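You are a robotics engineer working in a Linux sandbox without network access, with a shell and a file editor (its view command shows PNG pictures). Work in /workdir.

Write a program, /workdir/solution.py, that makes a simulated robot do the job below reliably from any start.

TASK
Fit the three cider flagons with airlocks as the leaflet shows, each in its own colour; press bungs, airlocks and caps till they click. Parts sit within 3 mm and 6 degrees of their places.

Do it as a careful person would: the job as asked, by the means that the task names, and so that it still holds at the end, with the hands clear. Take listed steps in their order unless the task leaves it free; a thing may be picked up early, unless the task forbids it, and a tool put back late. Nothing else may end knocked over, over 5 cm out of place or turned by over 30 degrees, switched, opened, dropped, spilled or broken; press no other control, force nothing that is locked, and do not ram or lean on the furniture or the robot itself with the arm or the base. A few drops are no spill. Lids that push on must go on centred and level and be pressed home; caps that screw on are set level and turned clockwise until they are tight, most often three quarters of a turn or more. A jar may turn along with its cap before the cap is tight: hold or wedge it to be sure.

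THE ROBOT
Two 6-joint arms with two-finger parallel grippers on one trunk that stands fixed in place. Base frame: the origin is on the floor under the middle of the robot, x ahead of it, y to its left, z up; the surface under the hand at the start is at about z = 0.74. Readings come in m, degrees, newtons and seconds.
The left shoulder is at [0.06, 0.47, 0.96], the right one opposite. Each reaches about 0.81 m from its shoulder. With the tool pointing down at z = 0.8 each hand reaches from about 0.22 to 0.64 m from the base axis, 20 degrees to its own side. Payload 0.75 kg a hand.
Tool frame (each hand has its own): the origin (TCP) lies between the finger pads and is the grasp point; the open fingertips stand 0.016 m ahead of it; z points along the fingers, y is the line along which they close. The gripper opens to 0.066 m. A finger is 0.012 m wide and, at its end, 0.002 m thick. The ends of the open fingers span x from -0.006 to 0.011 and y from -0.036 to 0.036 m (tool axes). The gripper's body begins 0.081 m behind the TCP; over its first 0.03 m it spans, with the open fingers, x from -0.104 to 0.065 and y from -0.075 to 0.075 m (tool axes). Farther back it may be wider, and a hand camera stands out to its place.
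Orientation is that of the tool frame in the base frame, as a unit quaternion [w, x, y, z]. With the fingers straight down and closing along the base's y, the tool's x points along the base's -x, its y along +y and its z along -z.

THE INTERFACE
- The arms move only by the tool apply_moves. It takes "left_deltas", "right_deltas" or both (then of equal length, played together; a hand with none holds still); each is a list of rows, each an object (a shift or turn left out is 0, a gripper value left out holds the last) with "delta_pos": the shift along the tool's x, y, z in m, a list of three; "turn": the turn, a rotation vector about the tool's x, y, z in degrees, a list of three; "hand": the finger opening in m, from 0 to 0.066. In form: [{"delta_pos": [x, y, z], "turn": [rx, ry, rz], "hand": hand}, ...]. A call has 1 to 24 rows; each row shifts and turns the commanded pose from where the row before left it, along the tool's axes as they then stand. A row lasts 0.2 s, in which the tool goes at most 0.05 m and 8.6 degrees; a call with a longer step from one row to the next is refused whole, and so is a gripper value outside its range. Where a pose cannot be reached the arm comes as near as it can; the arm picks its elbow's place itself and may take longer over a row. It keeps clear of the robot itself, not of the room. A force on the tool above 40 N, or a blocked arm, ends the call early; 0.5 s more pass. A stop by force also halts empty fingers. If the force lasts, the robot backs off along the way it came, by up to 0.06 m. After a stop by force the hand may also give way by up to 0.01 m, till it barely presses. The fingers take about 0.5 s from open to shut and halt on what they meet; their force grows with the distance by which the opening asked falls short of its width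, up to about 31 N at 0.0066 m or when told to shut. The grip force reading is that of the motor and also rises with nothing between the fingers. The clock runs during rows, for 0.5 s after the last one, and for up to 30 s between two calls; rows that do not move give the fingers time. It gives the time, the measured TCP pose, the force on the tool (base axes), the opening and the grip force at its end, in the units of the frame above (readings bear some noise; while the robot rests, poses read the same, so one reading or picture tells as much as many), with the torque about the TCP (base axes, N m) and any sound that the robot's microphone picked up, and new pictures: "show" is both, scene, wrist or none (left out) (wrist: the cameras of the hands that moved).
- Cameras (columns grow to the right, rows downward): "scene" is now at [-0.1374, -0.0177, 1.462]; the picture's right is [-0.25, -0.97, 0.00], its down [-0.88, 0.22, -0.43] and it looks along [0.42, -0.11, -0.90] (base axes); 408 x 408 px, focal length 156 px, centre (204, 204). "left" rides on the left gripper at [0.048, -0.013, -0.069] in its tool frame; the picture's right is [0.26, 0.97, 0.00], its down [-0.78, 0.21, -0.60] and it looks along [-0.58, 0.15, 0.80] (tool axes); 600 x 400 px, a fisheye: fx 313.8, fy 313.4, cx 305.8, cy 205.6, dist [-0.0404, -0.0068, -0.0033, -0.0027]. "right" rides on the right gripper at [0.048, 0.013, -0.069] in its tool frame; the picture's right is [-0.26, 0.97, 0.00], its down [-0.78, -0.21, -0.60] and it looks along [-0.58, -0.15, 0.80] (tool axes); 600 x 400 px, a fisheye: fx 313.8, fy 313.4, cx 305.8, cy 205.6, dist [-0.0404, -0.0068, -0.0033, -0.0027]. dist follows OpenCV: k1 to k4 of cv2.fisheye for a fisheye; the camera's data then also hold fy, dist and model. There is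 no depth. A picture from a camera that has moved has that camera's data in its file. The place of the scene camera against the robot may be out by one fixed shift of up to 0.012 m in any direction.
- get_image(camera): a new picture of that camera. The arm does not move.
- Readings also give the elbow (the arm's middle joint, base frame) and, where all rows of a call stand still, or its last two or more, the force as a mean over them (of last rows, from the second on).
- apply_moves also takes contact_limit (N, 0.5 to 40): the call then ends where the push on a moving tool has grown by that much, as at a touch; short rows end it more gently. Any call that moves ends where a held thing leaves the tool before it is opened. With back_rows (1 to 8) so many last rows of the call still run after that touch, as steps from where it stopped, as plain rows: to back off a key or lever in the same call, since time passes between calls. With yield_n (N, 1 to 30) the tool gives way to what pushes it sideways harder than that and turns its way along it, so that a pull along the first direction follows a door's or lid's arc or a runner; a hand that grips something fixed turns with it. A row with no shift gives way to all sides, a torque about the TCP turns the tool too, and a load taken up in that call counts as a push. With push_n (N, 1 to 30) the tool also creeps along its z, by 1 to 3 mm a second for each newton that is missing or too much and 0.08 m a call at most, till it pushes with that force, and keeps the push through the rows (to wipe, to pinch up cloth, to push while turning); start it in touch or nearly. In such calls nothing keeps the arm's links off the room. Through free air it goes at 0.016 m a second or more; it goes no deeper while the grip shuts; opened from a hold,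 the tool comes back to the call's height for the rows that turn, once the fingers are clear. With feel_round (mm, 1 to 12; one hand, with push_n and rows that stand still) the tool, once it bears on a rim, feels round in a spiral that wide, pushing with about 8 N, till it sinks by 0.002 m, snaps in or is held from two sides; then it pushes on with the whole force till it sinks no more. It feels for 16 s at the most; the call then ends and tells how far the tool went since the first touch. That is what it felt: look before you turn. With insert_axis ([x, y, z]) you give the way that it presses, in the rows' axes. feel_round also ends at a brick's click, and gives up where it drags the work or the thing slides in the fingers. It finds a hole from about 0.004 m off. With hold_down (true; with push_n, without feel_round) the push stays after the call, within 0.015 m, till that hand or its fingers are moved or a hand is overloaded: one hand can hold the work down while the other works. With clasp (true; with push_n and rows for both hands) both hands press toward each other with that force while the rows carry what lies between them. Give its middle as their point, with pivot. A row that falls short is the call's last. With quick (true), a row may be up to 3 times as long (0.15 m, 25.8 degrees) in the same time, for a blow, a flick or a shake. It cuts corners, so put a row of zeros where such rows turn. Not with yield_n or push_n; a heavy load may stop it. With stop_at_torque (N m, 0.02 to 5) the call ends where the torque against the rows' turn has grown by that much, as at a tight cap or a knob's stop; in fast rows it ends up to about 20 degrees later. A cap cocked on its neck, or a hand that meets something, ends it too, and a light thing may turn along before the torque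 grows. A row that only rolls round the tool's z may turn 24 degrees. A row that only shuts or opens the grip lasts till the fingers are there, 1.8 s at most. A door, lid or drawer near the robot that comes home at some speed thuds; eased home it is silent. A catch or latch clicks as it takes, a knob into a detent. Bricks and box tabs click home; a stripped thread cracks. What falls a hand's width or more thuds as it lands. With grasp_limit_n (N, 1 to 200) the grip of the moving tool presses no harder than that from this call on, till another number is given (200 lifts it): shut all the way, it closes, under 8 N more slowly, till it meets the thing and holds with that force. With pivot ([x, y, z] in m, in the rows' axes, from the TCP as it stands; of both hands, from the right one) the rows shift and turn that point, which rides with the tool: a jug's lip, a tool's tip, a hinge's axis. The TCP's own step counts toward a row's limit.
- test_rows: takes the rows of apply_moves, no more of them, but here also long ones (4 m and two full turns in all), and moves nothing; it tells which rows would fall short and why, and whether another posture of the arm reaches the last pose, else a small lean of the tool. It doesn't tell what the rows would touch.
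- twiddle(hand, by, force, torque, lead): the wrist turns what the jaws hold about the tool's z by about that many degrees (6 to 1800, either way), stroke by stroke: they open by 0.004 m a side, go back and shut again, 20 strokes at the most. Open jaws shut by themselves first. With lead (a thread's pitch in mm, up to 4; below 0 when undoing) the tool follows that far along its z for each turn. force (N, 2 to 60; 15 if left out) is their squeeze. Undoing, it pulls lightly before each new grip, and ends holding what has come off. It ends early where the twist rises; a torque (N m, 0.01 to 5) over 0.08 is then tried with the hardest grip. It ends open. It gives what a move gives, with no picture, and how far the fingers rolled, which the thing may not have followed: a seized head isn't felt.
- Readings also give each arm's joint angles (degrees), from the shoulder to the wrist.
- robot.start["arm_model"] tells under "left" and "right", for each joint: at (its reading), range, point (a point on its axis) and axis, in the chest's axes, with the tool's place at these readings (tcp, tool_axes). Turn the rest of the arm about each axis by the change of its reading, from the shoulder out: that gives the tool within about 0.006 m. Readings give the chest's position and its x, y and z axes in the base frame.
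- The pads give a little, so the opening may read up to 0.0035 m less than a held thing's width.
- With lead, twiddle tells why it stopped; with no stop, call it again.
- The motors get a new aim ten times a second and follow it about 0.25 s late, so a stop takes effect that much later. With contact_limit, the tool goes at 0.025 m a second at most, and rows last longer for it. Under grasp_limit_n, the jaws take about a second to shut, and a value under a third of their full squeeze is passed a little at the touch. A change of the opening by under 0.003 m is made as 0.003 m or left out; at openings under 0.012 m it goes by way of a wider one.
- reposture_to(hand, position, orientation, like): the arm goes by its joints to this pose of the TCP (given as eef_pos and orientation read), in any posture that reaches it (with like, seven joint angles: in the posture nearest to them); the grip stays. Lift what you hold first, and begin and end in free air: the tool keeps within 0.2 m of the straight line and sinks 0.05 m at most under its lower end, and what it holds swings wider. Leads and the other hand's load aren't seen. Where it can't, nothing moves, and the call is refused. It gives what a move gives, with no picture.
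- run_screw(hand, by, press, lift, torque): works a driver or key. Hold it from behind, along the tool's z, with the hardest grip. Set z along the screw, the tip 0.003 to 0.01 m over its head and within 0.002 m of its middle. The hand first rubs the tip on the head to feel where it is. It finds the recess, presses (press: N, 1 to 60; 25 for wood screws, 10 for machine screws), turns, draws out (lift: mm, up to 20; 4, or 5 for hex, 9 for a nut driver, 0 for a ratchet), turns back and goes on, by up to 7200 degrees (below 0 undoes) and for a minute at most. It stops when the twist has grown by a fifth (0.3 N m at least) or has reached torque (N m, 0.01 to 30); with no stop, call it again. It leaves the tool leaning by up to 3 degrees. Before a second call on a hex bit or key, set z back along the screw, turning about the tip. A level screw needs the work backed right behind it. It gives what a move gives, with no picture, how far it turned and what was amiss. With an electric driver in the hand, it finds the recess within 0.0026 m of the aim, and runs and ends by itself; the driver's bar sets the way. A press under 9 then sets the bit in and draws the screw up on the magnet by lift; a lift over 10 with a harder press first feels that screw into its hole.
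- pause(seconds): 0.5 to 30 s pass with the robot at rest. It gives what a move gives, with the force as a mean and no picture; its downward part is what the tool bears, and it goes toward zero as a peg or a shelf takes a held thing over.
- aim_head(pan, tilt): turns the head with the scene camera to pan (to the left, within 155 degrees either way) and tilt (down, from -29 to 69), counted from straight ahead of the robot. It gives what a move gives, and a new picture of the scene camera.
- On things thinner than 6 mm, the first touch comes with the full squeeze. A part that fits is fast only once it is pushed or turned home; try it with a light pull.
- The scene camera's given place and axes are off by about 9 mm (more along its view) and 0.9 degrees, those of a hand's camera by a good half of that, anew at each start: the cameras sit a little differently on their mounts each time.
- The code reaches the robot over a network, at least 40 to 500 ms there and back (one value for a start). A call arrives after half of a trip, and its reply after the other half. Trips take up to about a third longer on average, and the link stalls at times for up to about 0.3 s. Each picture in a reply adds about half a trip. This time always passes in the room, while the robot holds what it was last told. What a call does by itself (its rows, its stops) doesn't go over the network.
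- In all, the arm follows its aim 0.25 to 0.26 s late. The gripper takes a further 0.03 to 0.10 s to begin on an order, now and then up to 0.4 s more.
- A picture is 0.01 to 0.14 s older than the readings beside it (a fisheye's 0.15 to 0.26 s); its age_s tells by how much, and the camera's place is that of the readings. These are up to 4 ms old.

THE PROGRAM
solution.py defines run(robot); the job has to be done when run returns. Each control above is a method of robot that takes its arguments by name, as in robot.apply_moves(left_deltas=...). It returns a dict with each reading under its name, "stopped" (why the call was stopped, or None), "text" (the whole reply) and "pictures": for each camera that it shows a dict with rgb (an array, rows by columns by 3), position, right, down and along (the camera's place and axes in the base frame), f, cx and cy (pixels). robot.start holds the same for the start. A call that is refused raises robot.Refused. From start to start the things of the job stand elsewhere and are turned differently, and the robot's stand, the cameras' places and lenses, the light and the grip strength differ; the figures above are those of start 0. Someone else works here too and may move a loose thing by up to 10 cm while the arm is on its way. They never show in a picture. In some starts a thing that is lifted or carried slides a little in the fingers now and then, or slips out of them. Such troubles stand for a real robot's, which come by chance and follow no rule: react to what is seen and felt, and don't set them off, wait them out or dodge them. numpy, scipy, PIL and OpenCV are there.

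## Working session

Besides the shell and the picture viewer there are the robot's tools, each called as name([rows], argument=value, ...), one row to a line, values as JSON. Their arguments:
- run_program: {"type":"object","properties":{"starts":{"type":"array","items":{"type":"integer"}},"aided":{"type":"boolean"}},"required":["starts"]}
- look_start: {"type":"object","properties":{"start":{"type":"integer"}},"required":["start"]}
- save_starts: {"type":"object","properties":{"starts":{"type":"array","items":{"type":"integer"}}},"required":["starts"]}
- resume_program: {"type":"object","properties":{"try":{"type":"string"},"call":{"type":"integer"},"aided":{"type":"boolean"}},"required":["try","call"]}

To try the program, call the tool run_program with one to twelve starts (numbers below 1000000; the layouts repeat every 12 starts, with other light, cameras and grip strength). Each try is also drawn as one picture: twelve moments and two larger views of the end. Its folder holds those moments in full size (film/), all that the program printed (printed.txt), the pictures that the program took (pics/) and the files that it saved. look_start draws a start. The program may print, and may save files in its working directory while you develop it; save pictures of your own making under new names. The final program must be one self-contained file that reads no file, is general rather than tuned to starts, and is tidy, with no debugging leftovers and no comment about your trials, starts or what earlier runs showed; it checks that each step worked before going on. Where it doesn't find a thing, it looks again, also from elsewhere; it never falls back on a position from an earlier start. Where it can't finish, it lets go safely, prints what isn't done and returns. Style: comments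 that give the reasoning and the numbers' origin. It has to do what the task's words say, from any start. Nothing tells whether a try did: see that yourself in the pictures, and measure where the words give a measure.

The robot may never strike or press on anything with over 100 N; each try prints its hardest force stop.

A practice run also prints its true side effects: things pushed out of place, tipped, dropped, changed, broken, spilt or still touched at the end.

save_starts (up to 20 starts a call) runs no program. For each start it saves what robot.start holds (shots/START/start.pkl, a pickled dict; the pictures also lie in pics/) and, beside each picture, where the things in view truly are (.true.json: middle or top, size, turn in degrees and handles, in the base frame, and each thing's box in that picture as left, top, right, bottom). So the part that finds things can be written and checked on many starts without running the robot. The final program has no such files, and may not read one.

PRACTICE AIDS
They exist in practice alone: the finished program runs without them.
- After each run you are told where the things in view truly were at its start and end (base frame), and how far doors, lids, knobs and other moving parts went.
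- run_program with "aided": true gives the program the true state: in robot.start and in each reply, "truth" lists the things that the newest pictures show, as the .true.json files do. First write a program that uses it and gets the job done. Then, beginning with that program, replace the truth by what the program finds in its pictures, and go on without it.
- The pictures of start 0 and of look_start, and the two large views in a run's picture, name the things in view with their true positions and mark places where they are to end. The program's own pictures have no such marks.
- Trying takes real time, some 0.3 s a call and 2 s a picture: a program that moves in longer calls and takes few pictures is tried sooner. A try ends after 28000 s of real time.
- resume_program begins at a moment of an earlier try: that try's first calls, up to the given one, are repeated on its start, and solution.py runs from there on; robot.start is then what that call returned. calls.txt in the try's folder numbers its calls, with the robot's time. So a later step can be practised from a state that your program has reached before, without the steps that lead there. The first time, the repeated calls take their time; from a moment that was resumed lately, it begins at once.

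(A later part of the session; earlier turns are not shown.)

```bash
cd /workdir; cat src/00_head.py src/10_arm.py
```

```text
import contextlib
import copy
import itertools
from collections import namedtuple

import cv2
import numpy as np
from scipy.spatial import ConvexHull
from scipy.spatial.transform import Rotation

MM = 0.001
UP = np.array([0.0, 0.0, 1.0])
TABLE = 0.74


def unit(v):
    return v / np.maximum(np.linalg.norm(v, axis=-1, keepdims=True), 1e-12)


def norm(v):
    return np.linalg.norm(v, axis=-1)


def ramp(x, zero, one):
    return np.clip((x - zero) / (one - zero), 0, 1)


def wrap(deg):
    return (deg + 180.0) % 360.0 - 180.0


def spin(axis, deg):
    """Rotation(s) about the base axis 0, 1 or 2; deg may be an array."""
    a = np.radians(np.asarray(deg, float))
    i, j = (axis + 1) % 3, (axis + 2) % 3
    R = np.zeros(a.shape + (3, 3))
    R[..., axis, axis] = 1
    R[..., i, i] = R[..., j, j] = np.cos(a)
    R[..., j, i] = np.sin(a)
    R[..., i, j] = -np.sin(a)
    return R


def turn_by(rotvec):
    return Rotation.from_rotvec(rotvec).as_matrix()


def turn_of(R):
    return Rotation.from_matrix(R).as_rotvec()


def angle(a, b):
    return np.degrees(np.arccos(np.clip(np.sum(unit(a) * unit(b), -1), -1, 1)))


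def heading(deg):
    return spin(2, deg)[..., 0]


def bearing(v):
    return np.degrees(np.arctan2(v[..., 1], v[..., 0]))


def frame_of(axis):
    """Any axes whose z is the given one."""
    z = unit(axis)
    x = unit(np.cross([0.0, 1.0, 0.0] if abs(z[1]) < 0.8 else [1.0, 0.0, 0.0], z))
    return np.column_stack([x, np.cross(z, x), z])


def attitude(yaw, lean):
    """Tool axes with a level closing line: fingers down, then leaning toward the heading yaw.
    With a positive lean the hand camera is on the under side."""
    return spin(2, yaw) @ spin(1, -np.asarray(lean, float)) @ np.diag([-1.0, 1.0, -1.0])


# ---------------------------------------------------------------- the arms
# Link lengths as robot.start["arm_model"] gives them.
UPPER = np.array([0.06, 0.0, 0.3])
FORE, HAND = 0.3, 0.1997
LOW = np.array([-172, -100, 20, -172, 8, -173])
HIGH = np.array([172, 69.5, 170, 172, 123, 173])
# Degrees that each joint gives per N m, from pressing on the table.
GIVE = np.array([0.2, 0.22, 0.22, 0.48, 0.48, 0.48])


class Setback(Exception):
    """Something went otherwise than planned; the job goes on after a fresh look."""


def links(shoulder, q):
    """Elbow, wrist, TCP, tool axes and the six joint axes for joint angles q (..., 6)."""
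    R1 = spin(2, q[..., 0])
    R2 = R1 @ spin(1, q[..., 1])
    R3 = R2 @ spin(1, q[..., 2] - 90)
    R4 = R3 @ spin(0, q[..., 3])
    R5 = R4 @ spin(1, q[..., 4])
    R6 = R5 @ spin(0, q[..., 5])
    elbow = shoulder + R2 @ UPPER
    wrist = elbow + FORE * R3[..., 0]
    axes = np.stack([R1[..., 2], R1[..., 1], R1[..., 1], R3[..., 0], R4[..., 1], R5[..., 0]], -2)
    return elbow, wrist, wrist + HAND * R6[..., 0], R6 @ spin(1, 90), axes


def joints_for(shoulder, p, R, flip=1):
    """Closed-form inverse of links, elbow up; NaN where the wrist is out of reach."""
    w = p - HAND * R[..., 2] - shoulder
    d, upper = norm(w), norm(UPPER)
    crook = np.degrees(np.arctan2(UPPER[0], UPPER[2]))
    with np.errstate(invalid='ignore'):
        rise = np.arctan2(w[..., 2], norm(w[..., :2])) + np.arccos((upper**2 + d * d - FORE**2) / (2 * upper * d))
        bend = np.pi - np.arccos((upper**2 + FORE**2 - d * d) / (2 * upper * FORE))
    q1, q2, q3 = bearing(w), 90 - np.degrees(rise) - crook, np.degrees(bend) + crook
    M = np.swapaxes(spin(2, q1) @ spin(1, q2 + q3 - 90), -1, -2) @ R @ spin(1, -90)
    wrist = [np.arctan2(flip * M[..., 1, 0], -flip * M[..., 2, 0]), flip * np.arccos(np.clip(M[..., 0, 0], -1, 1)),
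             np.arctan2(flip * M[..., 0, 1], flip * M[..., 0, 2])]
    return np.stack([q1, q2, q3] + [np.degrees(a) for a in wrist], -1)


class Arm:
    """One arm, steered by its joints: the rows are differences along a joint path."""

    def __init__(self, link, name):
        self.link, self.name = link, name
        self.side = 1 if name == 'right' else -1
        self.shoulder = np.array([0.06, -0.47 * self.side, 0.96])
        self.error = np.zeros(12)   # joint zeros (rad), then shift (m) and turn (rad) of the stand
        camera, (tcp, R) = link.state['pictures'][name], self.pose()
        self.lens = R.T @ (camera['position'] - tcp)
        self.lens_axes = turn_by(turn_of(R.T @ np.column_stack([camera[k] for k in ('right', 'down', 'along')])))
        self.aim, self.adrift = self.q, True
        self.slack = np.zeros((2, 6))

    def read(self, what):
        return self.link.state[self.name + '_' + what]

    @property
    def q(self):
        """The joint readings (steps of 0.1 degrees), sharpened by the finer TCP reading."""
        a = self.read('joint angles')
        q = np.array([self.side * a[0], a[1], a[3], self.side * a[4], a[5], self.side * a[6]], float)
        J = self.jacobian(q)[:3]
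        miss = np.array(self.read('eef_pos')) - links(self.shoulder, q)[2]
        return q + np.degrees(J.T @ np.linalg.solve(J @ J.T + 0.03**2 * np.eye(3), miss))

    def jacobian(self, q, point=None):
        elbow, wrist, tcp, _, axes = links(self.shoulder, q)
        centres = np.array([self.shoulder, self.shoulder, elbow, wrist, wrist, wrist])
        return np.vstack([np.cross(axes, (tcp if point is None else point) - centres).T, axes.T])

    def frame(self, q=None):
        """Elbow, wrist, TCP and tool axes where they truly are, by the calibration."""
        q = self.q if q is None else q
        elbow, wrist, tcp, R, _ = links(np.zeros(3), q + np.degrees(self.error[:6]))
        B, at = turn_by(self.error[9:]), self.shoulder + self.error[6:9]
        return elbow @ B.T + at, wrist @ B.T + at, tcp @ B.T + at, B @ R

    def pose(self, q=None):
        return self.frame(q)[2:]

    def solve(self, p, R, flip=1):
        B, at = turn_by(self.error[9:]), self.shoulder + self.error[6:9]
        return joints_for(np.zeros(3), (p - at) @ B, B.T @ R, flip) - np.degrees(self.error[:6])

    def lag(self, q):
        """Reading minus aim at rest, after a joint has gone forward (row 0) or back (row 1).
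        Friction holds each joint within this band; the shoulder's widens with the reach."""
        reach = norm(links(self.shoulder, q)[1][:2] - self.shoulder[:2])
        return np.array([[-0.15, 0.1, -0.15, -0.15, -0.05, -0.2],
                         [0.15, 0.8 + 3.6 * reach, 0.75, 0.15, 0.5, 0.2]]) + self.slack

    def rows(self, path, stride=0.04):
        rows = []
        for goal in path:
            start = self.aim
            tcp, R = links(self.shoulder, np.linspace(start, goal, 9))[2:4]
            swing = np.degrees(norm(turn_of(np.swapaxes(R[:-1], 1, 2) @ R[1:]))).max()
            count = int(8 * max(norm(np.diff(tcp, axis=0)).max() / stride, swing / 7.5,
                                np.abs(goal - start).max() / 8 / 9)) + 1
            tcp, R = links(self.shoulder, np.linspace(start, goal, count + 1))[2:4]
            for i in range(count):
                rows.append({'delta_pos': (R[i].T @ (tcp[i + 1] - tcp[i])).tolist(),
                             'turn': np.degrees(turn_of(R[i].T @ R[i + 1])).tolist()})
            self.aim = np.array(goal, float)
        return rows

    def play(self, rows, **options):
        """The rows, 24 to a call. Whatever cuts a call short also resets the commanded pose."""
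        for i in range(0, len(rows), 24):
            reply = self.link.call('apply_moves', **{self.name + '_deltas': rows[i:i + 24]}, **options)
            if reply['stopped'] or 'out of reach' in reply['text']:
                self.aim, self.adrift = self.q, True
            if reply['stopped']:
                raise Setback(reply['stopped'])
        return reply

    def sync(self):
        """Rows are relative. In free air, one absolute move to where the arm is makes its aim known."""
        if self.adrift:
            q = self.q - self.lag(self.q).mean(0)
            tcp, R = links(self.shoulder, q)[2:4]
            x, y, z, w = Rotation.from_matrix(R).as_quat().tolist()
            like = [self.side * q[0], q[1], 0, q[2], self.side * q[3], q[4], self.side * q[5]]
            with contextlib.suppress(self.link.robot.Refused):
                self.link.call('reposture_to', hand=self.name, position=tcp.tolist(), orientation=[w, x, y, z],
                               like=[float(a) for a in like])
                self.aim, self.adrift = q, False

    def follow(self, path, stride=0.04):
        """Go through these joint readings. A moving joint's aim leads by its friction; a joint
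        that is to stay is aimed at the middle of its band, where the aim's jitter can't stir it."""
        at, aims = self.q, []
        for goal in path:
            band = self.lag(goal)
            way = np.where(np.abs(goal - at) > 0.05, np.sign(goal - at), 0)
            aims.append(goal - band.mean(0) - way * (band[0] - band[1]) / 2)
            at = np.where(way != 0, goal, at)
        self.play(self.rows(aims, stride) + [{}])
        miss = self.q - at
        if not self.adrift and np.abs(miss).max() < 1:
            self.slack += 0.15 * miss * np.array([way > 0, way < 0])

    def go(self, places, R):
        """Take the TCP slowly through these places; gives by how much it misses the last."""
        path = self.solve(np.reshape(places, (-1, 3)), R)
        if not ((path >= LOW) & (path <= HIGH)).all():
            raise Setback('a place is out of reach')
        self.follow(path, 0.02)
        return self.pose()[0] - np.reshape(places, (-1, 3))[-1]

    def settle(self, places, R, within=0.8 * MM):
        """Each move ends some tenths of a millimetre off by chance, so the last is made again if need be."""
        miss = self.go(places, R)
        for _ in range(4):
            if norm(miss) > within:
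                miss = self.go(np.reshape(places, (-1, 3))[-1], R)
        return miss

    def push(self, force):
        """Add this force (N) at the TCP, by moving each joint's aim as far as its torque bends it."""
        self.play(self.rows([self.aim + GIVE * (self.jacobian(self.q)[:3].T @ force)]) + [{}, {}])

    @property
    def force(self):
        return np.array(self.link.state.get(self.name + '_mean force', self.read('ft_force')))

    def grip(self, width, limit=200):
        self.play([{'hand': float(width)}, {}], grasp_limit_n=limit)
        return self.read('width')

    def look(self):
        return View(self, self.play([{}], show='wrist')['pictures'][self.name])


class Link:
    """The robot, with its newest readings and the number of clicks heard."""

    def __init__(self, robot):
        self.robot, self.state, self.clicks = robot, robot.start, 0

    def call(self, name, **arguments):
        self.state = getattr(self.robot, name)(**arguments)
        self.clicks += any(word in str(self.state.get('heard')) for word in ('snap', 'click', 'pop'))
        return self.state
```

```bash
cd /workdir; cat src/20_shapes.py src/30_view.py
```

```text
# ---------------------------------------------------------------- shapes
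class Solid:
    """A body of revolution about z, from its outline: (radius, height) in mm, counter-clockwise.
    creases lists the corners that show as a line even where both of their faces are in view."""

    def __init__(self, outline, creases=()):
        self.corners, self.creases = np.array(outline, float) * MM, creases
        self.ends = np.roll(self.corners, -1, 0)
        self.normals = unit((self.ends - self.corners)[:, ::-1] * [1, -1])
        self.faces = np.flatnonzero(self.corners[:, 0] + self.ends[:, 0] > 0)

    def cast(self, eye, rays):
        """How far each unit ray from the eye goes till it meets the solid, and on which face."""
        a, b = self.corners[self.faces], self.ends[self.faces]
        flat = a[:, 1] == b[:, 1]
        dz = rays[:, 2:] + 1e-12
        dd, ed, ee = (rays[:, :2] ** 2).sum(1)[:, None], rays[:, :2] @ eye[:2, None], eye[:2] @ eye[:2]
        t = (a[:, 1] - eye[2]) / dz
        rr = ee + 2 * t * ed + t * t * dd
        far = np.where(flat & (t > 0) & ((rr - a[:, 0] ** 2) * (rr - b[:, 0] ** 2) <= 0), t, np.inf)
        slope = (b[:, 0] - a[:, 0]) / (b[:, 1] - a[:, 1] + flat)
        r = a[:, 0] + slope * (eye[2] - a[:, 1])
        A, B = dd - (slope * dz) ** 2 + 1e-15, ed - r * slope * dz
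        square = B * B - A * (ee - r * r)
        for sign in (-1, 1):
            t = (sign * np.sqrt(np.abs(square)) - B) / A
            z = eye[2] + t * dz
            far = np.where(~flat & (square > 0) & (t > 0) & (t < far) & ((z - a[:, 1]) * (z - b[:, 1]) <= 0), t, far)
        return far.min(1), self.faces[far.argmin(1)]

    def outline(self, eye, step):
        """Points a step apart on the lines that the eye could see: rims, creases and the flanks'
        horizons. Gives the points, their tangents, their normals and whether they bound the body."""
        away, toward = max(norm(eye[:2]), 1e-6), np.arctan2(eye[1], eye[0])
        rows = []
        for i in np.flatnonzero(self.corners[:, 0] > 0):
            (r, z), before, after = self.corners[i], self.normals[i - 1], self.normals[i]
            count = int(np.clip(2 * np.pi * r / step, 10, 72))
            phi = (np.arange(count) + 0.5) * 2 * np.pi / count
            one, two = (n[0] * (away * np.cos(phi) - r) + n[1] * (eye[2] - z) > 0 for n in (before, after))
            rim = (one != two) & (before[0] * after[1] > before[1] * after[0])
            keep = rim | (one & two & (i in self.creases))
            rows.append(np.c_[phi, np.tile([r, z, 0, 0, 1, *unit(before + after)], (count, 1)), rim][keep])
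        for a, b, n in zip(self.corners, self.ends, self.normals):
            cosine = (a[0] - n[1] * (eye[2] - a[1]) / n[0]) / away if n[0] > 0 else 1
            count = int(min(norm(b - a) / step + 0.5, 20)) * (abs(cosine) < 1)
            rows += [[[sign * np.arccos(cosine), *(a + (b - a) * (k + 0.5) / count), *unit(b - a), 0, *n, 1]]
                     for sign in (-1, 1) for k in range(count)]
        phi, r, z, out, up, around, n_out, n_up, bound = np.concatenate(rows).T
        c, s = np.cos(phi + toward), np.sin(phi + toward)
        return (np.c_[r * c, r * s, z], np.c_[out * c - around * s, out * s + around * c, up],
                np.c_[n_out * c, n_out * s, n_up], bound > 0)


# The parts about their middles, as they stand on the flagon, and the flagon about its mouth.
# All were measured in hand-camera pictures.
SOLIDS = {
    'ring': Solid([(19.5, -6), (28, -6), (28, 6), (19.5, 6)], (2, 3)),
    'bung': Solid([(4.7, -13), (10, -13), (11.5, -11), (11.5, 1), (18, 1), (18, 13), (6, 13), (4.7, 11.5)], (5,)),
    'airlock': Solid([(0, -35), (3.7, -35), (4.7, -34), (4.7, -17), (8.2, -17), (8.2, -12), (17, -4), (17, 1),
                      (5, 1), (5, 31), (0, 31)], (7, 9)),
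    'chamber': Solid([(15.5, 1), (17, 1), (17, 35), (15.5, 35)], (2,)),
    'bell': Solid([(0, 19.5), (9.3, 19.5), (9.3, -21.5), (11, -21.5), (11, 19.5), (9, 21.5), (0, 21.5)], (4,)),
    'cap': Solid([(0, 9.5), (17.5, 9.5), (17.5, -11.5), (20.3, -11.5), (20.3, 10.5), (19.3, 11.5), (0, 11.5)], (4,)),
    'flagon': Solid([(12, -45), (17, -45), (44, -100), (44, -62), (42, -53), (36, -43), (27, -35), (17.5, -29),
                     (17.5, -1), (16.5, 0), (13.5, 0), (12, -1.5)], (8,))}
COLOURS = ('red', 'green', 'purple')
MOUTH, PITCH = TABLE + 0.14, 0.11

# A piece is a solid with its paint, at a place in the axes of the rigid body that it is part of.
# One without paint only hides others.
Piece = namedtuple('Piece', 'solid paint at')


def pieces_of(kind, colour, at=np.zeros(3)):
    return [Piece(SOLIDS[kind], colour, at)] + [Piece(SOLIDS['chamber'], 'clear', at)] * (kind == 'airlock')


# A finger as cross-sections (z, x from, x to, y from, y to) in mm of the tool frame, with y counted
# outward from the pad; taken from its outline in the hand camera.
FINGER = np.array([[16, -2.5, 7.3, 0, 1.9], [-15, -14, 13.5, 3, 15.4], [-30, -20, 18, 4.5, 22],
                   [-55, -35, 24, 7, 33], [-75, -35, 15, 0, 33]]) * MM


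def section(row):
    z, x0, x1, y0, y1 = row
    return [[x, y, z] for x in (x0, x1) for y in (y0, y1)]


FINGER_PLANES = [ConvexHull(section(a) + section(b)).equations for a, b in zip(FINGER, FINGER[1:])]


# ---------------------------------------------------------------- pictures
class View:
    """A picture of a hand camera, placed by the arm's present calibration."""

    def __init__(self, arm, picture):
        self.arm, self.q, self.width = arm, arm.q, arm.read('width')
        self.f, self.centre = np.array([picture['f'], picture['fy']]), np.array([picture['cx'], picture['cy']])
        self.dist = picture['dist']
        self.rgb = cv2.GaussianBlur(picture['rgb'].astype(np.float32) / 255, (0, 0), 0.6)
        hue, self.tint, self.light = cv2.split(cv2.cvtColor(cv2.GaussianBlur(self.rgb, (0, 0), 0.6), cv2.COLOR_RGB2HSV))
        lit = ramp(self.light * self.tint, 0.025, 0.05)
        # Per paint: its hue, the half widths of full and of no trust, and the least saturation.
        bands = {'red': (-2, 11, 17, 0.25), 'green': (125, 25, 40, 0.17), 'purple': (277, 22, 35, 0.17),
                 'brown': (27, 12, 20, 0.22)}
        self.paint = {name: ramp(np.abs(wrap(hue - mid)), none, full) * ramp(self.tint, pale, pale + 0.15) * lit
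                      for name, (mid, full, none, pale) in bands.items()}
        self.place()

    def place(self, q=None):
        self.tcp, self.tool = self.arm.pose(self.q if q is None else q)
        self.eye, self.axes = self.tcp + self.tool @ self.arm.lens, self.tool @ self.arm.lens_axes

    def bend(self, theta):
        return theta * np.polyval(list(self.dist[::-1]) + [1], theta * theta)

    def project(self, points):
        X = (points - self.eye) @ self.axes
        r = norm(X[..., :2]) + 1e-12
        return self.centre + self.f * X[..., :2] * (self.bend(np.minimum(np.arctan2(r, X[..., 2]), 1.35)) / r)[..., None]

    def rays(self, uv):
        x = (uv - self.centre) / self.f
        theta = r = norm(x) + 1e-12
        for _ in range(6):
            theta = np.minimum(theta * r / self.bend(theta), 1.35)
        return np.concatenate([x * (np.sin(theta) / r)[..., None], np.cos(theta)[..., None]], -1) @ self.axes.T

    def on_level(self, uv, z):
        ray = self.rays(uv)
        return self.eye + ray * ((z - self.eye[2]) / np.minimum(ray[..., 2], -0.05))[..., None]

    @staticmethod
    def sample(image, uv):
        """The image at a two-dimensional array of pixel positions."""
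        return cv2.remap(image, uv.astype(np.float32), None, cv2.INTER_LINEAR, borderMode=cv2.BORDER_REPLICATE)

    def inside(self, uv, border=4):
        """The fisheye's image circle ends at about 0.96 focal lengths."""
        size = np.array(self.light.shape[::-1])
        return ((uv > border) & (uv < size - 1 - border)).all(-1) & (norm((uv - self.centre) / self.f) < 0.96)

    def behind_fingers(self, points, pad=1.0 * MM):
        hidden = np.zeros(points.shape[:-1], bool)
        for side, planes in itertools.product((-1, 1), FINGER_PLANES):
            a, b = ((p * [1, side, 1] - [0, self.width / 2, 0]) @ planes[:, :3].T + planes[:, 3] - pad
                    for p in (self.arm.lens, (points - self.tcp) @ self.tool))
            cut = a / np.where(a == b, 1e-12, a - b)
            enter = np.where(a > 0, np.where(b > 0, 2, cut), 0).max(-1)
            hidden |= enter < np.where((a <= 0) & (b > 0), cut, 1).min(-1)
        return hidden

    def shows(self, points, border=4):
        return self.inside(self.project(points), border) & ~self.behind_fingers(points)

    def depths(self, pieces, pos, R, rays):
        """For each piece of a rigid body, how far the rays go till they meet it."""
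        return np.array([p.solid.cast((self.eye - pos) @ R - p.at, rays @ R)[0] for p in pieces])

    def outline(self, pieces, pos, R, others=()):
        """The visible outline of a rigid body: points, their pixels, the outward pixel directions,
        the piece of each, and whether its paint ends there. others are bodies that may hide it."""
        found = []
        for i, piece in enumerate(pieces):
            eye = (self.eye - pos) @ R - piece.at
            if piece.paint:
                P, T, N, bound = piece.solid.outline(eye, 2.5 * norm(eye) / self.f[0])
                found.append(np.c_[(P + piece.at) @ R.T + pos, T @ R.T, N @ R.T, bound, np.full(len(P), i)])
        found = np.concatenate(found)
        found = found[self.shows(found[:, :3])]
        P, T, N, bound, owner = found[:, :3], found[:, 3:6], found[:, 6:9], found[:, 9] > 0, found[:, 10].astype(int)
        beside = P + 0.15 * MM * N - self.eye
        paints = np.array([str(p.paint) for p in pieces] + [str(p.paint) for body in others for p in body[0]])
        depth = np.concatenate([self.depths(*body, unit(beside)) for body in [(pieces, pos, R), *others]])
        before, clear = depth < norm(beside) - 0.3 * MM, (paints == 'clear')[:, None]
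        alike = np.isfinite(depth) & (paints[:, None] == paints[owner])
        bound &= ~(before & clear).any(0) & ~alike.any(0)
        uv = self.project(P)
        across = unit(self.project(P + 1e-4 * T) - uv)[:, ::-1] * [1, -1]
        across *= np.where(((self.project(P + 1e-4 * N) - uv) * across).sum(1) < 0, -1, 1)[:, None]
        seen = ~(before & ~clear).any(0)
        return P[seen], uv[seen], across[seen], owner[seen], bound[seen]

    def edges(self, uv, across, reach, paints):
        """The distance in pixels from each point to the likeliest edge within reach, NaN for none.
        Where a paint is named, the edge has to be one at which that paint ends."""
        steps = np.arange(-reach - 3, reach + 3.01, 0.5)
        lines = uv[:, None] + steps[:, None] * across[:, None]
        rgb = self.sample(self.rgb, lines)
        slope, steps = norm(rgb[:, 7:-5] - rgb[:, 5:-7]), steps[6:-6]
        score = np.sqrt(slope) * np.exp(-(steps / reach) ** 2)
        for name in set(paints) & set(COLOURS):
            share = self.sample(self.paint[name], lines[paints == name])
            score[paints == name] *= ramp(share[:, 2:-10] - share[:, 10:-2], 0.3, 0.8)
        peak = (slope[:, 1:-1] >= slope[:, :-2]) & (slope[:, 1:-1] >= slope[:, 2:]) & (slope[:, 1:-1] > 0.018)
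        score = score[:, 1:-1] * peak
        i, j = np.arange(len(uv)), score.argmax(1) + 1
        left, top, right = slope[i, j - 1], slope[i, j], slope[i, j + 1]
        return np.where(score.max(1) > 0, steps[j] + 0.25 * (left - right) / np.minimum(left - 2 * top + right, -1e-6), np.nan)


Fit = namedtuple('Fit', 'pos R spread quality count')


def doubt(shift, turn, axes=np.eye(3)):
    """Covariance of a pose from its spreads along (mm) and about (degrees) the given axes."""
    both = np.kron(np.eye(2), axes)
    return both @ np.diag(np.r_[np.ones(3) * shift * MM, np.ones(3) * np.radians(turn)] ** 2) @ both.T


def fit(view, pieces, pos, R, prior, reaches=(10, 6, 4, 2, 2), others=(), nudge=np.zeros(6)):
    """Move a rigid body till its outline lies on the picture's edges. quality is the share of the
    outline that found an edge within a pixel; a clear piece's faint lines don't count toward it."""
    start, trust = (pos, R), np.linalg.inv(prior)
    pos, R = pos + nudge[:3], turn_by(nudge[3:]) @ R
    for reach in reaches:
        P, uv, across, owner, bound = view.outline(pieces, pos, R, others)
        if len(P) < 12:
            return Fit(*start, prior, 0.0, 0)
        paints = np.array([str(p.paint) for p in pieces])[owner]
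        off = view.edges(uv, across, reach, np.where(bound, paints, ''))
        G = np.stack([((view.project(P + 1e-4 * e) - uv) * across).sum(1) / 1e-4 for e in np.eye(3)], 1)
        J = np.c_[G, np.cross(P - pos, G)]
        weight, off = np.isfinite(off) * np.where(bound & (paints != 'clear'), 2.0, 1.0), np.nan_to_num(off)
        home, step = np.r_[start[0] - pos, turn_of(start[1] @ R.T)], np.zeros(6)
        for scale in (reach, reach / 2, max(reach / 4, 0.5)):
            w = weight / (1 + ((off - J @ step) / scale) ** 2) ** 2
            spread = np.linalg.inv(J.T @ (J * w[:, None]) + trust)
            step = spread @ (J.T @ (w * off) + trust @ home)
        pos, R = pos + step[:3], turn_by(step[3:]) @ R
    good, counts = (weight > 0) & (np.abs(off - J @ step) < 1), paints != 'clear'
    return Fit(pos, R, spread, good[counts].sum() / max(counts.sum(), 12), int(good.sum()))


def measure(view, body, prior, others=()):
    """The best fit from starts spread over the prior: rims a few millimetres apart look alike."""
    sizes, ways = np.linalg.eigh(prior)
    nudges = 1.3 * (ways * np.sqrt(sizes)).T
    scale = view.f[0] / norm(body[1] - view.eye)
    pixels = scale * (norm(np.cross(nudges[:, :3], unit(body[1] - view.eye))) + 0.03 * norm(nudges[:, 3:]))
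    reach = np.clip(pixels.max(), 4, 10)
    starts = [np.zeros(6), *nudges[pixels > 5], *-nudges[pixels > 5]]
    return max((fit(view, *body, prior, (reach, 0.7 * reach, 4, 2, 2), others, n) for n in starts), key=lambda f: f.quality)


# Straight edges of a finger that its camera sees (mm; y outward from the pad), with the stretch of
# each that is free of corners. The first two face the gap and show only from within it.
FINGER_EDGES = [((-2.5, 0, 16), (-19.1, 4.5, -30), 0.08, 1.0, 24), ((7.3, 0, 16), (-2.5, 0, 16), 0.25, 0.8, 5),
                ((13.5, 15.4, -15), (7.3, 1.9, 16), 0.0, 0.88, 20)]


def locate_camera(arm, views):
    """Where the camera truly sits on the hand, from the dark fingers at more than one opening."""
    given, given_axes = arm.lens, arm.lens_axes

    def pixels(view, x, points):
        arm.lens, arm.lens_axes = given + x[:3], turn_by(x[3:]) @ given_axes
        view.place()
        return view.project(points @ view.tool.T + view.tcp)

    def lines(x, margin):
        for view, side in itertools.product(views, (-1, 1)):
            unseen = side * (given[1] + x[1]) > view.width / 2 - margin
            for a, b, low, high, count in FINGER_EDGES[2 * unseen:]:
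                points = (a + np.linspace(low, high, count)[:, None] * np.subtract(b, a)) * MM
                points = (points + [0, view.width / 2, 0]) * [1, side, 1]
                uv = pixels(view, x, points)
                yield view, points, uv, -side * unit(np.gradient(uv, axis=0))[:, ::-1] * [1, -1]

    # First try every shift out to four times the stated error, for the one with the most contrast.
    shifts = np.array(list(itertools.product(np.arange(-18, 19, 2) * MM, repeat=3)))
    x, contrast = np.zeros(6), 0
    for view, points, _, across in lines(x, 10 * MM):
        uv = pixels(view, x, points - shifts[:, None])
        contrast += (view.sample(view.light, uv + 6 * across) - view.sample(view.light, uv - 6 * across)).sum(1)
    x[:3] = shifts[contrast.argmax()]
    trust = np.linalg.inv(doubt(5, 0.35))
    for reach in (10, 8, 6, 4, 3, 2):
        J, misses = [], []
        for view, points, uv, across in lines(x, 4 * MM):
            off = view.edges(uv, across, reach, np.full(len(uv), ''))
            beside = uv + across * (np.nan_to_num(off) + np.array([[2], [-2]]))[..., None]
            outer, inner = view.sample(view.light, beside)
            ok = np.isfinite(off) & view.inside(uv) & (outer > inner + 0.06)
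            J.append(np.stack([((pixels(view, x + 1e-5 * e, points) - uv) * across).sum(1)[ok] for e in np.eye(6)], 1) / 1e-5)
            misses.append(off[ok])
        J, misses = np.concatenate(J), np.concatenate(misses)
        w = 0.3 / (1 + (3 * misses / reach) ** 2)
        x = x + np.linalg.solve(J.T @ (J * w[:, None]) + trust, J.T @ (w * misses) - trust @ x)
    for view in views:
        pixels(view, x, np.zeros(3))
    return np.mean(np.abs(misses) < 1)
```

```bash
cd /workdir; cat src/60_job.py
```

```text
# ---------------------------------------------------------------- the job
# Postures from which a hand camera sees the table: turn toward the middle, distance from the
# shoulder, height, lean and twist of the hand. The first is also where an idle arm waits.
OUTLOOKS = ((-30, 0.32, 1.12, -10, 0), (15, 0.33, 1.12, -10, 0), (55, 0.36, 1.12, -10, -20), (45, 0.5, 1.08, 10, 0),
            (28, 0.5, 1.08, 0, 80), (15, 0.5, 1.08, 10, 0), (0, 0.46, 1.08, 0, -80), (-15, 0.5, 1.08, 10, 0))
HARD = 8.0      # a grip that costs more than this has under 5 mm of room


class Impasse(Exception):
    """The job can't go on."""


def outlook(arm, turn, radius, z, lean, twist):
    return arm.solve(np.r_[arm.shoulder[:2], z] + radius * heading(arm.side * turn), attitude(arm.side * (turn + twist), lean))


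def swing_to(a, b):
    """The shortest rotation that takes direction a to direction b."""
    return turn_by(unit(np.cross(a, b)) * np.radians(angle(a, b)))


class Job:
    def __init__(self, robot):
        self.link = Link(robot)
        self.arms = [Arm(self.link, name) for name in ('right', 'left')]
        self.world, self.grid = World(self.arms), Grid(0.004)
        self.arm = None                 # the arm that is out
        self.part = self.hold = None    # what it holds, and how
        self.stance = None              # where it has left free air
        self.row_at_start = None

    # ---- moving
    def travel(self, arm, goal):
        self.back_out()
        if self.arm not in (None, arm):
            self.travel(self.arm, outlook(self.arm, *OUTLOOKS[0]))
        self.arm = arm
        for _ in range(2):
            arm.sync()
            balls = hand_balls(arm.read('width'), self.part and self.part.kind, self.hold)
            path = route(arm, arm.q, goal, balls, self.world.blocks(self.part))
            if path is None:
                raise Setback('there is no free way')
            arm.follow(path)
            if np.abs(arm.q - goal).max() < 2.5:
                return
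            arm.adrift = True
        raise Setback('the arm did not get there')

    def arrive(self, stance, width=None):
        """Go to the outer end of a stance's way."""
        self.travel(stance.arm, stance.arm.solve(stance.tcp + stance.way[-1], stance.R))
        if width is not None:
            stance.arm.grip(width)
        self.stance = stance

    def back_out(self):
        """Leave by the way that the hand came."""
        stance, self.stance = self.stance, None
        if stance:
            places = stance.tcp + stance.way
            places = places[norm(places - stance.arm.pose()[0]).argmin() + 1:]
            path = stance.arm.solve(places, stance.R)
            path = path[np.isfinite(path).all(1)].clip(LOW, HIGH)
            if len(path):
                stance.arm.follow(path, 0.02)

    def move_stance(self, old, new, turn):
        """Keep the stance as it stood to a thing that is at new, not at old, and turned."""
        s = self.stance
        self.stance = s._replace(tcp=new + turn @ (s.tcp - old), R=turn @ s.R, way=s.way @ turn.T)
        return self.stance

    def let_go(self, width):
        """The arm is soft: it would spring through what it leans on, so its push is taken off first."""
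        self.arm.follow([self.arm.q])
        self.arm.grip(width)
        self.part = self.hold = None

    # ---- looking
    def survey(self):
        """Calibrate cameras and arms on what is on the table, then find all of it."""
        world, views = self.world, []
        for arm in sorted(self.arms, key=lambda a: abs(a.pose()[0][1])):
            arm.sync()
            arm.follow([outlook(arm, *OUTLOOKS[0])])
        for arm in self.arms:
            own = []
            for i, posture in enumerate(OUTLOOKS):
                arm.follow([outlook(arm, *posture)])
                own.append(arm.look())
                if i == 1:
                    arm.grip(0.03)
                    own.append(arm.look())
                    arm.grip(0.066)
            arm.follow([outlook(arm, *OUTLOOKS[0])])
            locate_camera(arm, own)
            views += own
        bearings = Bearings(self.arms)
        for view in views:
            for s in scan(view, dict.fromkeys(COLOURS, ('ring', 'bung', 'cap')), lambda p: 0.12 < p[0] < 0.9, slack=15):
                if s.score > 0.6:
                    bearings.add(view, s[:2], s.pos, TABLE + underside(s.kind, UP))
        if bearings.seen:
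            bearings.solve((30, 15, 8, 4, 2, 2), 1)
        for view in views:
            view.place()
        if not self.place_row(views):
            raise Impasse('the flagons are not to be seen')
        self.row_at_start = world.row, world.axes
        world.colours = read_stripes(views, [world.mouth(k) for k in range(3)])
        cells = self.grid.xy.reshape(-1, 2).T
        middle, yaw, score = find_stand(views, self.grid, beside(world.carrier(), *cells).reshape(self.grid.xy.shape[:2]) < 0.016)
        world.fixtures += [Block(middle, yaw, 0.03, 0.095, 0, TABLE + 0.026)] * (score > 0.5)
        bare, (foot, yaw, score) = find_table(views, self.grid)
        # The leaflet is a tent 0.42 m wide, 0.193 m deep and 0.265 m high.
        world.fixtures += [Block(foot + 0.0965 * heading(yaw)[:2], yaw, 0.0965, 0.21, 0, TABLE + 0.265, 0.0965 / 0.265)] * (score > 0.3)
        self.take_stock(views, False)
        covered = np.minimum.reduce([beside(b, *cells) for b in world.blocks()[2:]]).reshape(bare.shape) < 0.025
        top = cv2.morphologyEx(np.uint8((bare > 0.6) | covered), cv2.MORPH_CLOSE, np.ones((5, 5)))
        top = cv2.distanceTransform(top, cv2.DIST_L2, 3) * self.grid.cell
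        world.bare = lambda xy: top[self.grid.index(xy)] > 0.05
        self.search()

    def place_row(self, views):
        middle, yaw, score = find_mouths(views, self.grid)
        if score > 0.4:
            self.world.set_row(middle, yaw)
            found = max((measure(v, self.world.body(), doubt(3, [0.5, 0.5, 1.5])) for v in views), key=lambda f: f.count)
            self.world.set_row(found.pos, bearing(found.R[:, 0]))
        return score > 0.4

    def look_around(self, points):
        """Pictures of these points from all sides, then of the whole table."""
        postures = [p for point in points for p in self.world.vantages(point)]
        for arm, q in postures + [(arm, outlook(arm, *o)) for arm in self.arms for o in OUTLOOKS]:
            with contextlib.suppress(Setback):
                self.travel(arm, q)
                if self.part is None and arm.read('width') < 0.06:
                    arm.grip(0.066)
                yield arm.look()

    def find_row(self):
        views = []
        for view in self.look_around([self.world.row]):
            views.append(view)
            if len(views) > 1 and self.place_row(views):
                return
        raise Impasse('the flagons are not to be seen')

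    def take_stock(self, views, any_rest):
        """Place the parts that are missing, by what these pictures show that is not accounted for."""
        world, wanted = self.world, {}
        for part in world.parts:
            if part.flagon is None:
                wanted.setdefault(part.colour, set()).add(part.kind)
        solid = world.fixtures + [world.carrier()]

        def where(pos):
            return 0.12 < pos[0] < 0.9 and min(beside(b, *pos[:2, None])[0] for b in solid) > -0.005
        found = [s for v in views for s in scan(v, {c: sorted(k) for c, k in wanted.items()}, where, [world.body()], any_rest, 3)]
        for s, *_ in clusters(found):
            lost = [p for p in world.parts if (p.kind, p.colour) == s[:2] and p.pos is None]
            if lost and all(beside(p.block(), *s.pos[:2, None])[0] > 0.008 for p in world.loose()):
                lost[0].put(s.pos, s.axis)

    def search(self):
        """Look for missing parts: first where they were last, then everywhere."""
        def lost():
            return [p for p in self.world.parts if p.pos is None]
        if lost():
            for view in self.look_around([p.last for p in lost() if p.last is not None]):
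                self.take_stock([view], True)
                if not lost():
                    return
            raise Impasse('not to be found: ' + ', '.join(p.name for p in lost()))

    def see_loose(self, view, part):
        """A part near where it was last seen, as it lies to this camera."""
        others = [self.world.body(but=part)] + [p.body() for p in self.world.loose(part) if norm(p.pos - part.pos) < 0.08]
        body, lying = part.body(), abs(part.axis[2]) < 0.95
        found = measure(view, body, doubt([4, 4, 3], [2, 2, 6 if lying else 1]), others)
        if found.quality < 0.6:
            near = scan(view, {part.colour: [part.kind]}, lambda p: norm(p - part.pos) < 0.13, others[:1], True, 3)
            near = [s for s in near if all(norm(s.pos - p.pos) > 0.02 for p in self.world.loose(part))]
            if not near:
                part.lose()
                raise Setback('the %s is not where it was' % part.name)
            best = max(near, key=lambda s: s.score)
            found = measure(view, (body[0], best.pos, frame_of(best.axis)), doubt(2, 2), others)
        return found

    def see_row(self, view, k, but=None, known=None, others=()):
        """Flagon k as it stands to this camera; known is what a picture from close by has given."""
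        pieces, pos, R = self.world.body(k, but)
        if known:
            found = measure(view, (pieces, known.pos, known.R), known.spread + doubt(1.0, 0.3), others)
        else:
            found = measure(view, (pieces, pos, R), doubt(4, [0.7, 0.7, 1.2]), others)
        if found.quality > 0.35:
            self.world.set_row(found.pos, bearing(found.R[:, 0]), k)
        elif not known:
            self.find_row()
            raise Setback('the flagons were not where they had been')
        return found if found.quality > 0.35 else known

    def see_held(self, view, others=()):
        """Measure the hold: between the pads a part can slide, and turn about the closing line."""
        part, hold = self.part, self.hold
        if abs(view.width - hold.span + 2 * MM) > 0.2 * hold.span + 3 * MM:
            raise Setback('the %s is not in the fingers' % part.name)
        R = view.tool @ hold.R.T
        body = pieces_of(part.kind, part.colour), view.tcp - R @ hold.tcp, R
        found = measure(view, body, doubt([3, 0.8, 3], [1.5, 6, 1.5], view.tool), others)
        if found.quality < 0.6:
            found = max(found, measure(view, body, doubt([7, 1, 7], [3, 20, 3], view.tool), others), key=lambda f: f.quality)
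        if found.quality > 0.35:
            self.hold = Hold(found.R.T @ (view.tcp - found.pos), found.R.T @ view.tool, hold.span)
            return body[0], found.pos, found.R
        return body

    # ---- handling
    def take(self, part, stance):
        arm, old = stance.arm, (part.pos, part.axis)
        self.arrive(stance, opening(stance.hold.span))
        for i in (len(stance.way) - 1, 2):
            if i == 2:
                arm.go(stance.tcp + stance.way[:1:-1], stance.R)
            view = arm.look()
            if i == 2 or view.shows(part.pos, 15):
                found = self.see_loose(view, part)
                axis = found.R[:, 2]
                part.put(found.pos, axis)
                if norm(found.pos - old[0]) > 0.012 or angle(axis, old[1]) > 15:
                    raise Setback('the %s has been moved' % part.name)
                stance, old = self.move_stance(old[0], found.pos, swing_to(old[1], part.axis)), (found.pos, part.axis)
        arm.settle(stance.tcp + stance.way[1], stance.R, 1.2 * MM)
        arm.settle(stance.tcp, stance.R, 1.2 * MM)
        # 20 N hold the soft parts without squashing them; the long airlock needs the full grip.
        width = arm.grip(0, 200 if part.kind == 'airlock' else 20)
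        if abs(width - stance.hold.span + 2 * MM) > 0.12 * stance.hold.span + 3 * MM:
            self.let_go(opening(stance.hold.span))
            raise Setback('the grip on the %s failed' % part.name)
        tcp, tool = arm.pose()
        R = frame_of(part.axis)
        self.part, self.hold = part, Hold(R.T @ (tcp - old[0] + tool[:, 1] * (tool[:, 1] @ (old[0] - tcp))), R.T @ tool, stance.hold.span)
        self.back_out()
        self.see_held(arm.look())

    def put_down(self, site=None):
        """Set the held part on the table: at the given site, or else wherever it can go."""
        world, part, arm = self.world, self.part, self.arm
        if site:
            site = Site([arm], part.kind, [self.hold], site.pos, site.axis, world.blocks(part))
        if not site or not site.best():
            sites = [s for s in world.rest_sites(part, [self.hold], [arm], arm.pose()[0]) if s.best()]
            if not sites:
                raise Impasse('there is no place to put the %s down' % part.name)
            site = min(sites, key=lambda s: s.best().cost + 3 * (part.kind != 'airlock' and s.axis[2] < 0.5))
        stance = site.best()
        self.arrive(stance)
        # The table's height is known to some 2 mm here; the arm is soft enough for that.
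        arm.go(stance.tcp + stance.way[:0:-1], stance.R)
        arm.go(stance.tcp, stance.R)
        part.put(site.pos, site.axis)
        self.let_go(opening(self.hold.span))
        self.back_out()

    def insert(self, k):
        """Lower the held part onto flagon k and let go of it there. False if this hold won't do."""
        part, arm, size = self.part, self.arm, KINDS[self.part.kind]
        stance = self.world.seat_site(part, k, [self.hold], [arm]).best()
        if stance is None:
            return False
        self.arrive(stance)
        row, clicks = None, self.link.clicks

        def sight():
            """Where the part is from its seat, in the flagon's axes, and its tilt."""
            nonlocal row
            view = arm.look()
            held = self.see_held(view, [self.world.body(k, part)])
            row = self.see_row(view, k, part, row, [held])
            if angle(self.hold.R[2], stance.hold.R[2]) > 12:
                raise Setback('the %s has turned in the fingers' % part.name)
            return row.R.T @ (held[1] - row.pos) - size.seat * UP, angle(held[2][:, 2], row.R[:, 2])

        def aim():
            R = swing_to(stance.R @ self.hold.R[2], row.R[:, 2]) @ stance.R
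            tcp = row.pos + (size.seat + size.release) * row.R[:, 2] + R @ self.hold.R.T @ self.hold.tcp
            self.stance = stance._replace(tcp=tcp, R=R)
            return tcp - size.release * row.R[:, 2], R

        sight()
        home, R = aim()
        arm.go(self.stance.tcp + [w for w in stance.way[::-1] if w[2] >= size.meets - size.release + 0.011], R)
        for _ in range(3):
            arm.settle(home + (size.meets + 5 * MM) * row.R[:, 2], R, 1.2 * MM)
            off = sight()[0]
            home, R = aim()
            if norm(off[:2]) < 2.5 * MM:
                break
        arm.settle(home + (size.meets + 2 * MM) * row.R[:, 2], R, 0.7 * MM)
        inside = (size.meets + size.release) / 2
        for height in [h for h in size.meets - np.array([2, 6, 11]) * MM if h > size.release + MM] + [size.release]:
            short = arm.go(home + height * row.R[:, 2], R)[2]
            if self.link.clicks > clicks or (short > 2.5 * MM and arm.force[2] > 8):
                break
        if self.link.clicks == clicks:
            off, tilt = sight()
            if off[2] > inside or norm(off[:2]) > 5 * MM or tilt > 12:
                raise Setback('the %s did not go in' % part.name)
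        part.flagon, part.pos, part.axis = k, self.world.seat(k, part.kind), UP
        self.let_go(opening(self.hold.span))
        self.back_out()
        part.clicked = self.link.clicks > clicks
        return True

    def see_fitted(self, view, part):
        """The flagon, and how far the part on it is from home and from upright."""
        row = self.see_row(view, part.flagon, part, others=[part.body()])
        pieces, home = pieces_of(part.kind, part.colour), row.pos + KINDS[part.kind].seat * row.R[:, 2]
        others = [(self.world.body(part.flagon, part)[0], row.pos, row.R)]
        found = measure(view, (pieces, home, row.R), doubt(1.5, 2), others)
        if found.quality < 0.55:
            wide = measure(view, (pieces, home + KINDS[part.kind].meets / 3 * UP, row.R), doubt([4, 4, 8], 12), others)
            found = wide if wide.quality > found.quality + 0.1 else found
        return row, found, row.R.T @ (found.pos - home), angle(found.R[:, 2], row.R[:, 2])

    def press_home(self, part):
        """Check a part that has been put on, and press it till it clicks if it is of that kind."""
        if part.kind not in PRESS or part.clicked:
            view = self.arm.look()
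        else:
            stance = self.world.press_site(part).best()
            if stance is None:
                raise Impasse('the %s is out of reach for pressing' % part.name)
            self.arrive(stance, stance.hold.span)
            view = self.arm.look()
        seat = self.world.seat(part.flagon, part.kind)
        row, found, off, tilt = self.see_fitted(view, part)
        if found.quality < 0.3 and not part.clicked:
            part.lose()
            raise Setback('the %s is not on its flagon' % part.name)
        loose = part.kind in PRESS and not part.clicked
        if not part.clicked and (norm(off[:2]) > (5 if loose else 3.5) * MM or off[2] > (9 if loose else 5) * MM or tilt > (15 if loose else 8)):
            part.flagon, part.pos, part.axis = None, found.pos, found.R[:, 2]
            raise Setback('the %s sits wrongly' % part.name)
        if loose:
            arm, clicks = self.arm, self.link.clicks
            stance = self.move_stance(seat, row.pos + KINDS[part.kind].seat * row.R[:, 2], np.eye(3))
            arm.go(stance.tcp + stance.way[:0:-1], stance.R)
            arm.settle(stance.tcp + (max(off[2], 0) + 4 * MM) * UP, stance.R, 1.2 * MM)
            arm.go(stance.tcp - MM * UP, stance.R)
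            easy = arm.aim
            # Bungs click at about 20 N, caps at 8; the robot's own stop is at a reading of 40.
            for _ in range(16):
                if self.link.clicks > clicks or arm.force[2] > 31 or norm(arm.force[:2]) > 20:
                    break
                arm.push(-3.5 * UP)
            arm.play(arm.rows([easy], 0.01))
            self.back_out()
            part.clicked = self.link.clicks > clicks
            if not part.clicked:
                raise Setback('the %s did not click' % part.name)
        part.home = True

    def swing(self, end, pull):
        """Slide one end of the carrier by its board. It takes about 10 N; pulled at a neck, it would tip."""
        world = self.world
        stance = world.handle(end, pull)
        if stance is None:
            raise Setback("the carrier's end is out of reach")
        arm, old = stance.arm, world.row
        self.arrive(stance, opening(stance.hold.span))
        arm.go(stance.tcp + stance.way[:0:-1], stance.R)
        arm.settle(stance.tcp, stance.R, 2 * MM)
        if abs(arm.grip(0) - BOARD) > 4 * MM:
            self.let_go(opening(stance.hold.span))
            self.find_row()
            raise Setback('the grip on the carrier failed')
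        start, axes, done = arm.pose()[0], world.axes, 0.0
        try:
            for lead in np.arange(0.01, abs(pull) + 0.03, 0.01):
                there = world.swung(end, np.sign(pull) * lead)
                turn = there.axes @ axes.T
                arm.go(there.row + turn @ (stance.tcp - old), turn @ stance.R)
                done = (start - arm.pose()[0]) @ axes[:, 0]
                if abs(done) > abs(pull) - 0.005:
                    break
        finally:
            there = world.swung(end, done)
            self.move_stance(old, there.row, there.axes @ axes.T)
            self.stance = self.stance._replace(tcp=arm.pose()[0])
            world.row, world.axes = there.row, there.axes
            self.let_go(opening(stance.hold.span))
        self.find_row()

    # ---- the order of things
    def persist(self, what, act, tries=8):
        """Repeat act till it says that it is done."""
        for _ in range(tries):
            try:
                if act():
                    return
            except Setback as why:
                print('%s: %s' % (what, why))
                self.recover()
        raise Impasse(what + ' failed')

    def recover(self):
        arm, part = self.arm, self.part
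        if part and abs(arm.read('width') - self.hold.span + 2 * MM) > 0.2 * self.hold.span + 3 * MM:
            part.pos = np.r_[arm.pose()[0][:2], TABLE]
            part.lose()
            self.let_go(0.04 if self.stance else 0.066)
        with contextlib.suppress(Setback):
            self.back_out()

    def flagon_for(self, part):
        if part.colour in COLOURS:
            return self.world.colours.index(part.colour)
        taken = [p.flagon for p in self.world.parts if p.kind == part.kind]
        return next(k for k in (1, 0, 2) if k not in taken)

    def stage(self, part):
        """Move a part, before its turn, to where it will be easy to take."""
        def act():
            leg = None
            if self.part is None:
                self.search()
                leg = self.world.plan(part, self.flagon_for(part), True)
                if leg is None:
                    return True
                self.take(part, leg.take)
            self.put_down(leg and leg.site)
            return True
        self.persist('moving the ' + part.name, act)

    def make_room(self, stuck):
        """Fetch parts that the hand can't get at, with the carrier slid forward for the while."""
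        world = self.world
        for _ in range(3):
            swings, clear = world.swings_for(stuck)
            ahead = world
            for swing in swings:
                ahead = ahead.swung(*swing)
                world.kept += [world.carrier(), ahead.carrier()]
            for part in clear:
                self.stage(part)
            for swing in swings:
                self.persist('sliding the carrier', lambda: self.swing(*swing) or True, 3)
            for part in sorted(stuck, key=world.trouble):
                self.stage(part)
            stuck = [p for p in stuck if world.trouble(p) > HARD]
            if not stuck:
                break
            for part in [p for p in world.loose() if p not in stuck and norm(p.pos - stuck[0].pos) < 0.1]:
                self.stage(part)
        self.restore()
        world.kept = []

    def restore(self):
        """Slide the carrier back to within 2 cm at both ends."""
        def act():
            world, (row, axes) = self.world, self.row_at_start
            out = {end: (row - world.row + end * END * (axes - world.axes)[:, 1]) @ axes[:, 0] for end in (-1, 1)}
            end = max(out, key=lambda e: abs(out[e]))
            if abs(out[end]) < 0.02:
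                return True
            self.swing(end, -out[end])
        self.persist('putting the carrier back', act, 6)

    def prepare(self, kind):
        """Before the towers grow by this step, fetch what they would put out of reach."""
        world = self.world
        costs = {p: (world.trouble(p), world.trouble(p, kind)) for p in world.loose()}
        stuck = [p for p, (now, _) in costs.items() if now > HARD]
        if stuck:
            self.make_room(stuck)
        for part, (now, later) in costs.items():
            if part not in stuck and later > now + 4:
                self.stage(part)

    def mount(self, part):
        world, tried = self.world, 0

        def act():
            nonlocal tried
            if part.flagon is None:
                k, leg = self.flagon_for(part), None
                if self.part is None:
                    self.search()
                    leg, tried = world.plan(part, k), 0
                    if leg is None:
                        return self.make_room([part])
                    self.take(part, leg.take)
                    if not leg.site.rise:
                        return self.put_down(leg.site)
                tried += 1
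                if tried > 4 or not self.insert(k):
                    return self.put_down()
            self.press_home(part)
            return True
        self.persist('fitting the ' + part.name, act, 16)

    def work(self):
        self.survey()
        for kind in STEPS:
            self.prepare(kind)
            # The middle flagon comes first, while neither neighbour has grown.
            for k in (1, 0, 2):
                fitting = [p for p in self.world.loose() if p.kind == kind and self.flagon_for(p) == k]
                self.mount(min(fitting, key=lambda p: norm(p.pos - self.world.mouth(k))))

    def leave(self):
        """End with empty hands, clear of everything."""
        with contextlib.suppress(Setback, Impasse):
            self.recover()
            if self.part:
                self.put_down()
        with contextlib.suppress(Setback, Impasse):
            if self.row_at_start:
                self.restore()
        with contextlib.suppress(Setback):
            if self.arm:
                self.travel(self.arm, outlook(self.arm, *OUTLOOKS[0]))


def run(robot):
    job = Job(robot)
    try:
        job.work()
    except (Impasse, Setback, robot.Refused) as why:
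        print('stopped:', why)
    job.leave()
    undone = [p.name for p in job.world.parts if not p.home]
    print('not done: ' + ', '.join(undone) if undone else 'all three airlocks are fitted')
```

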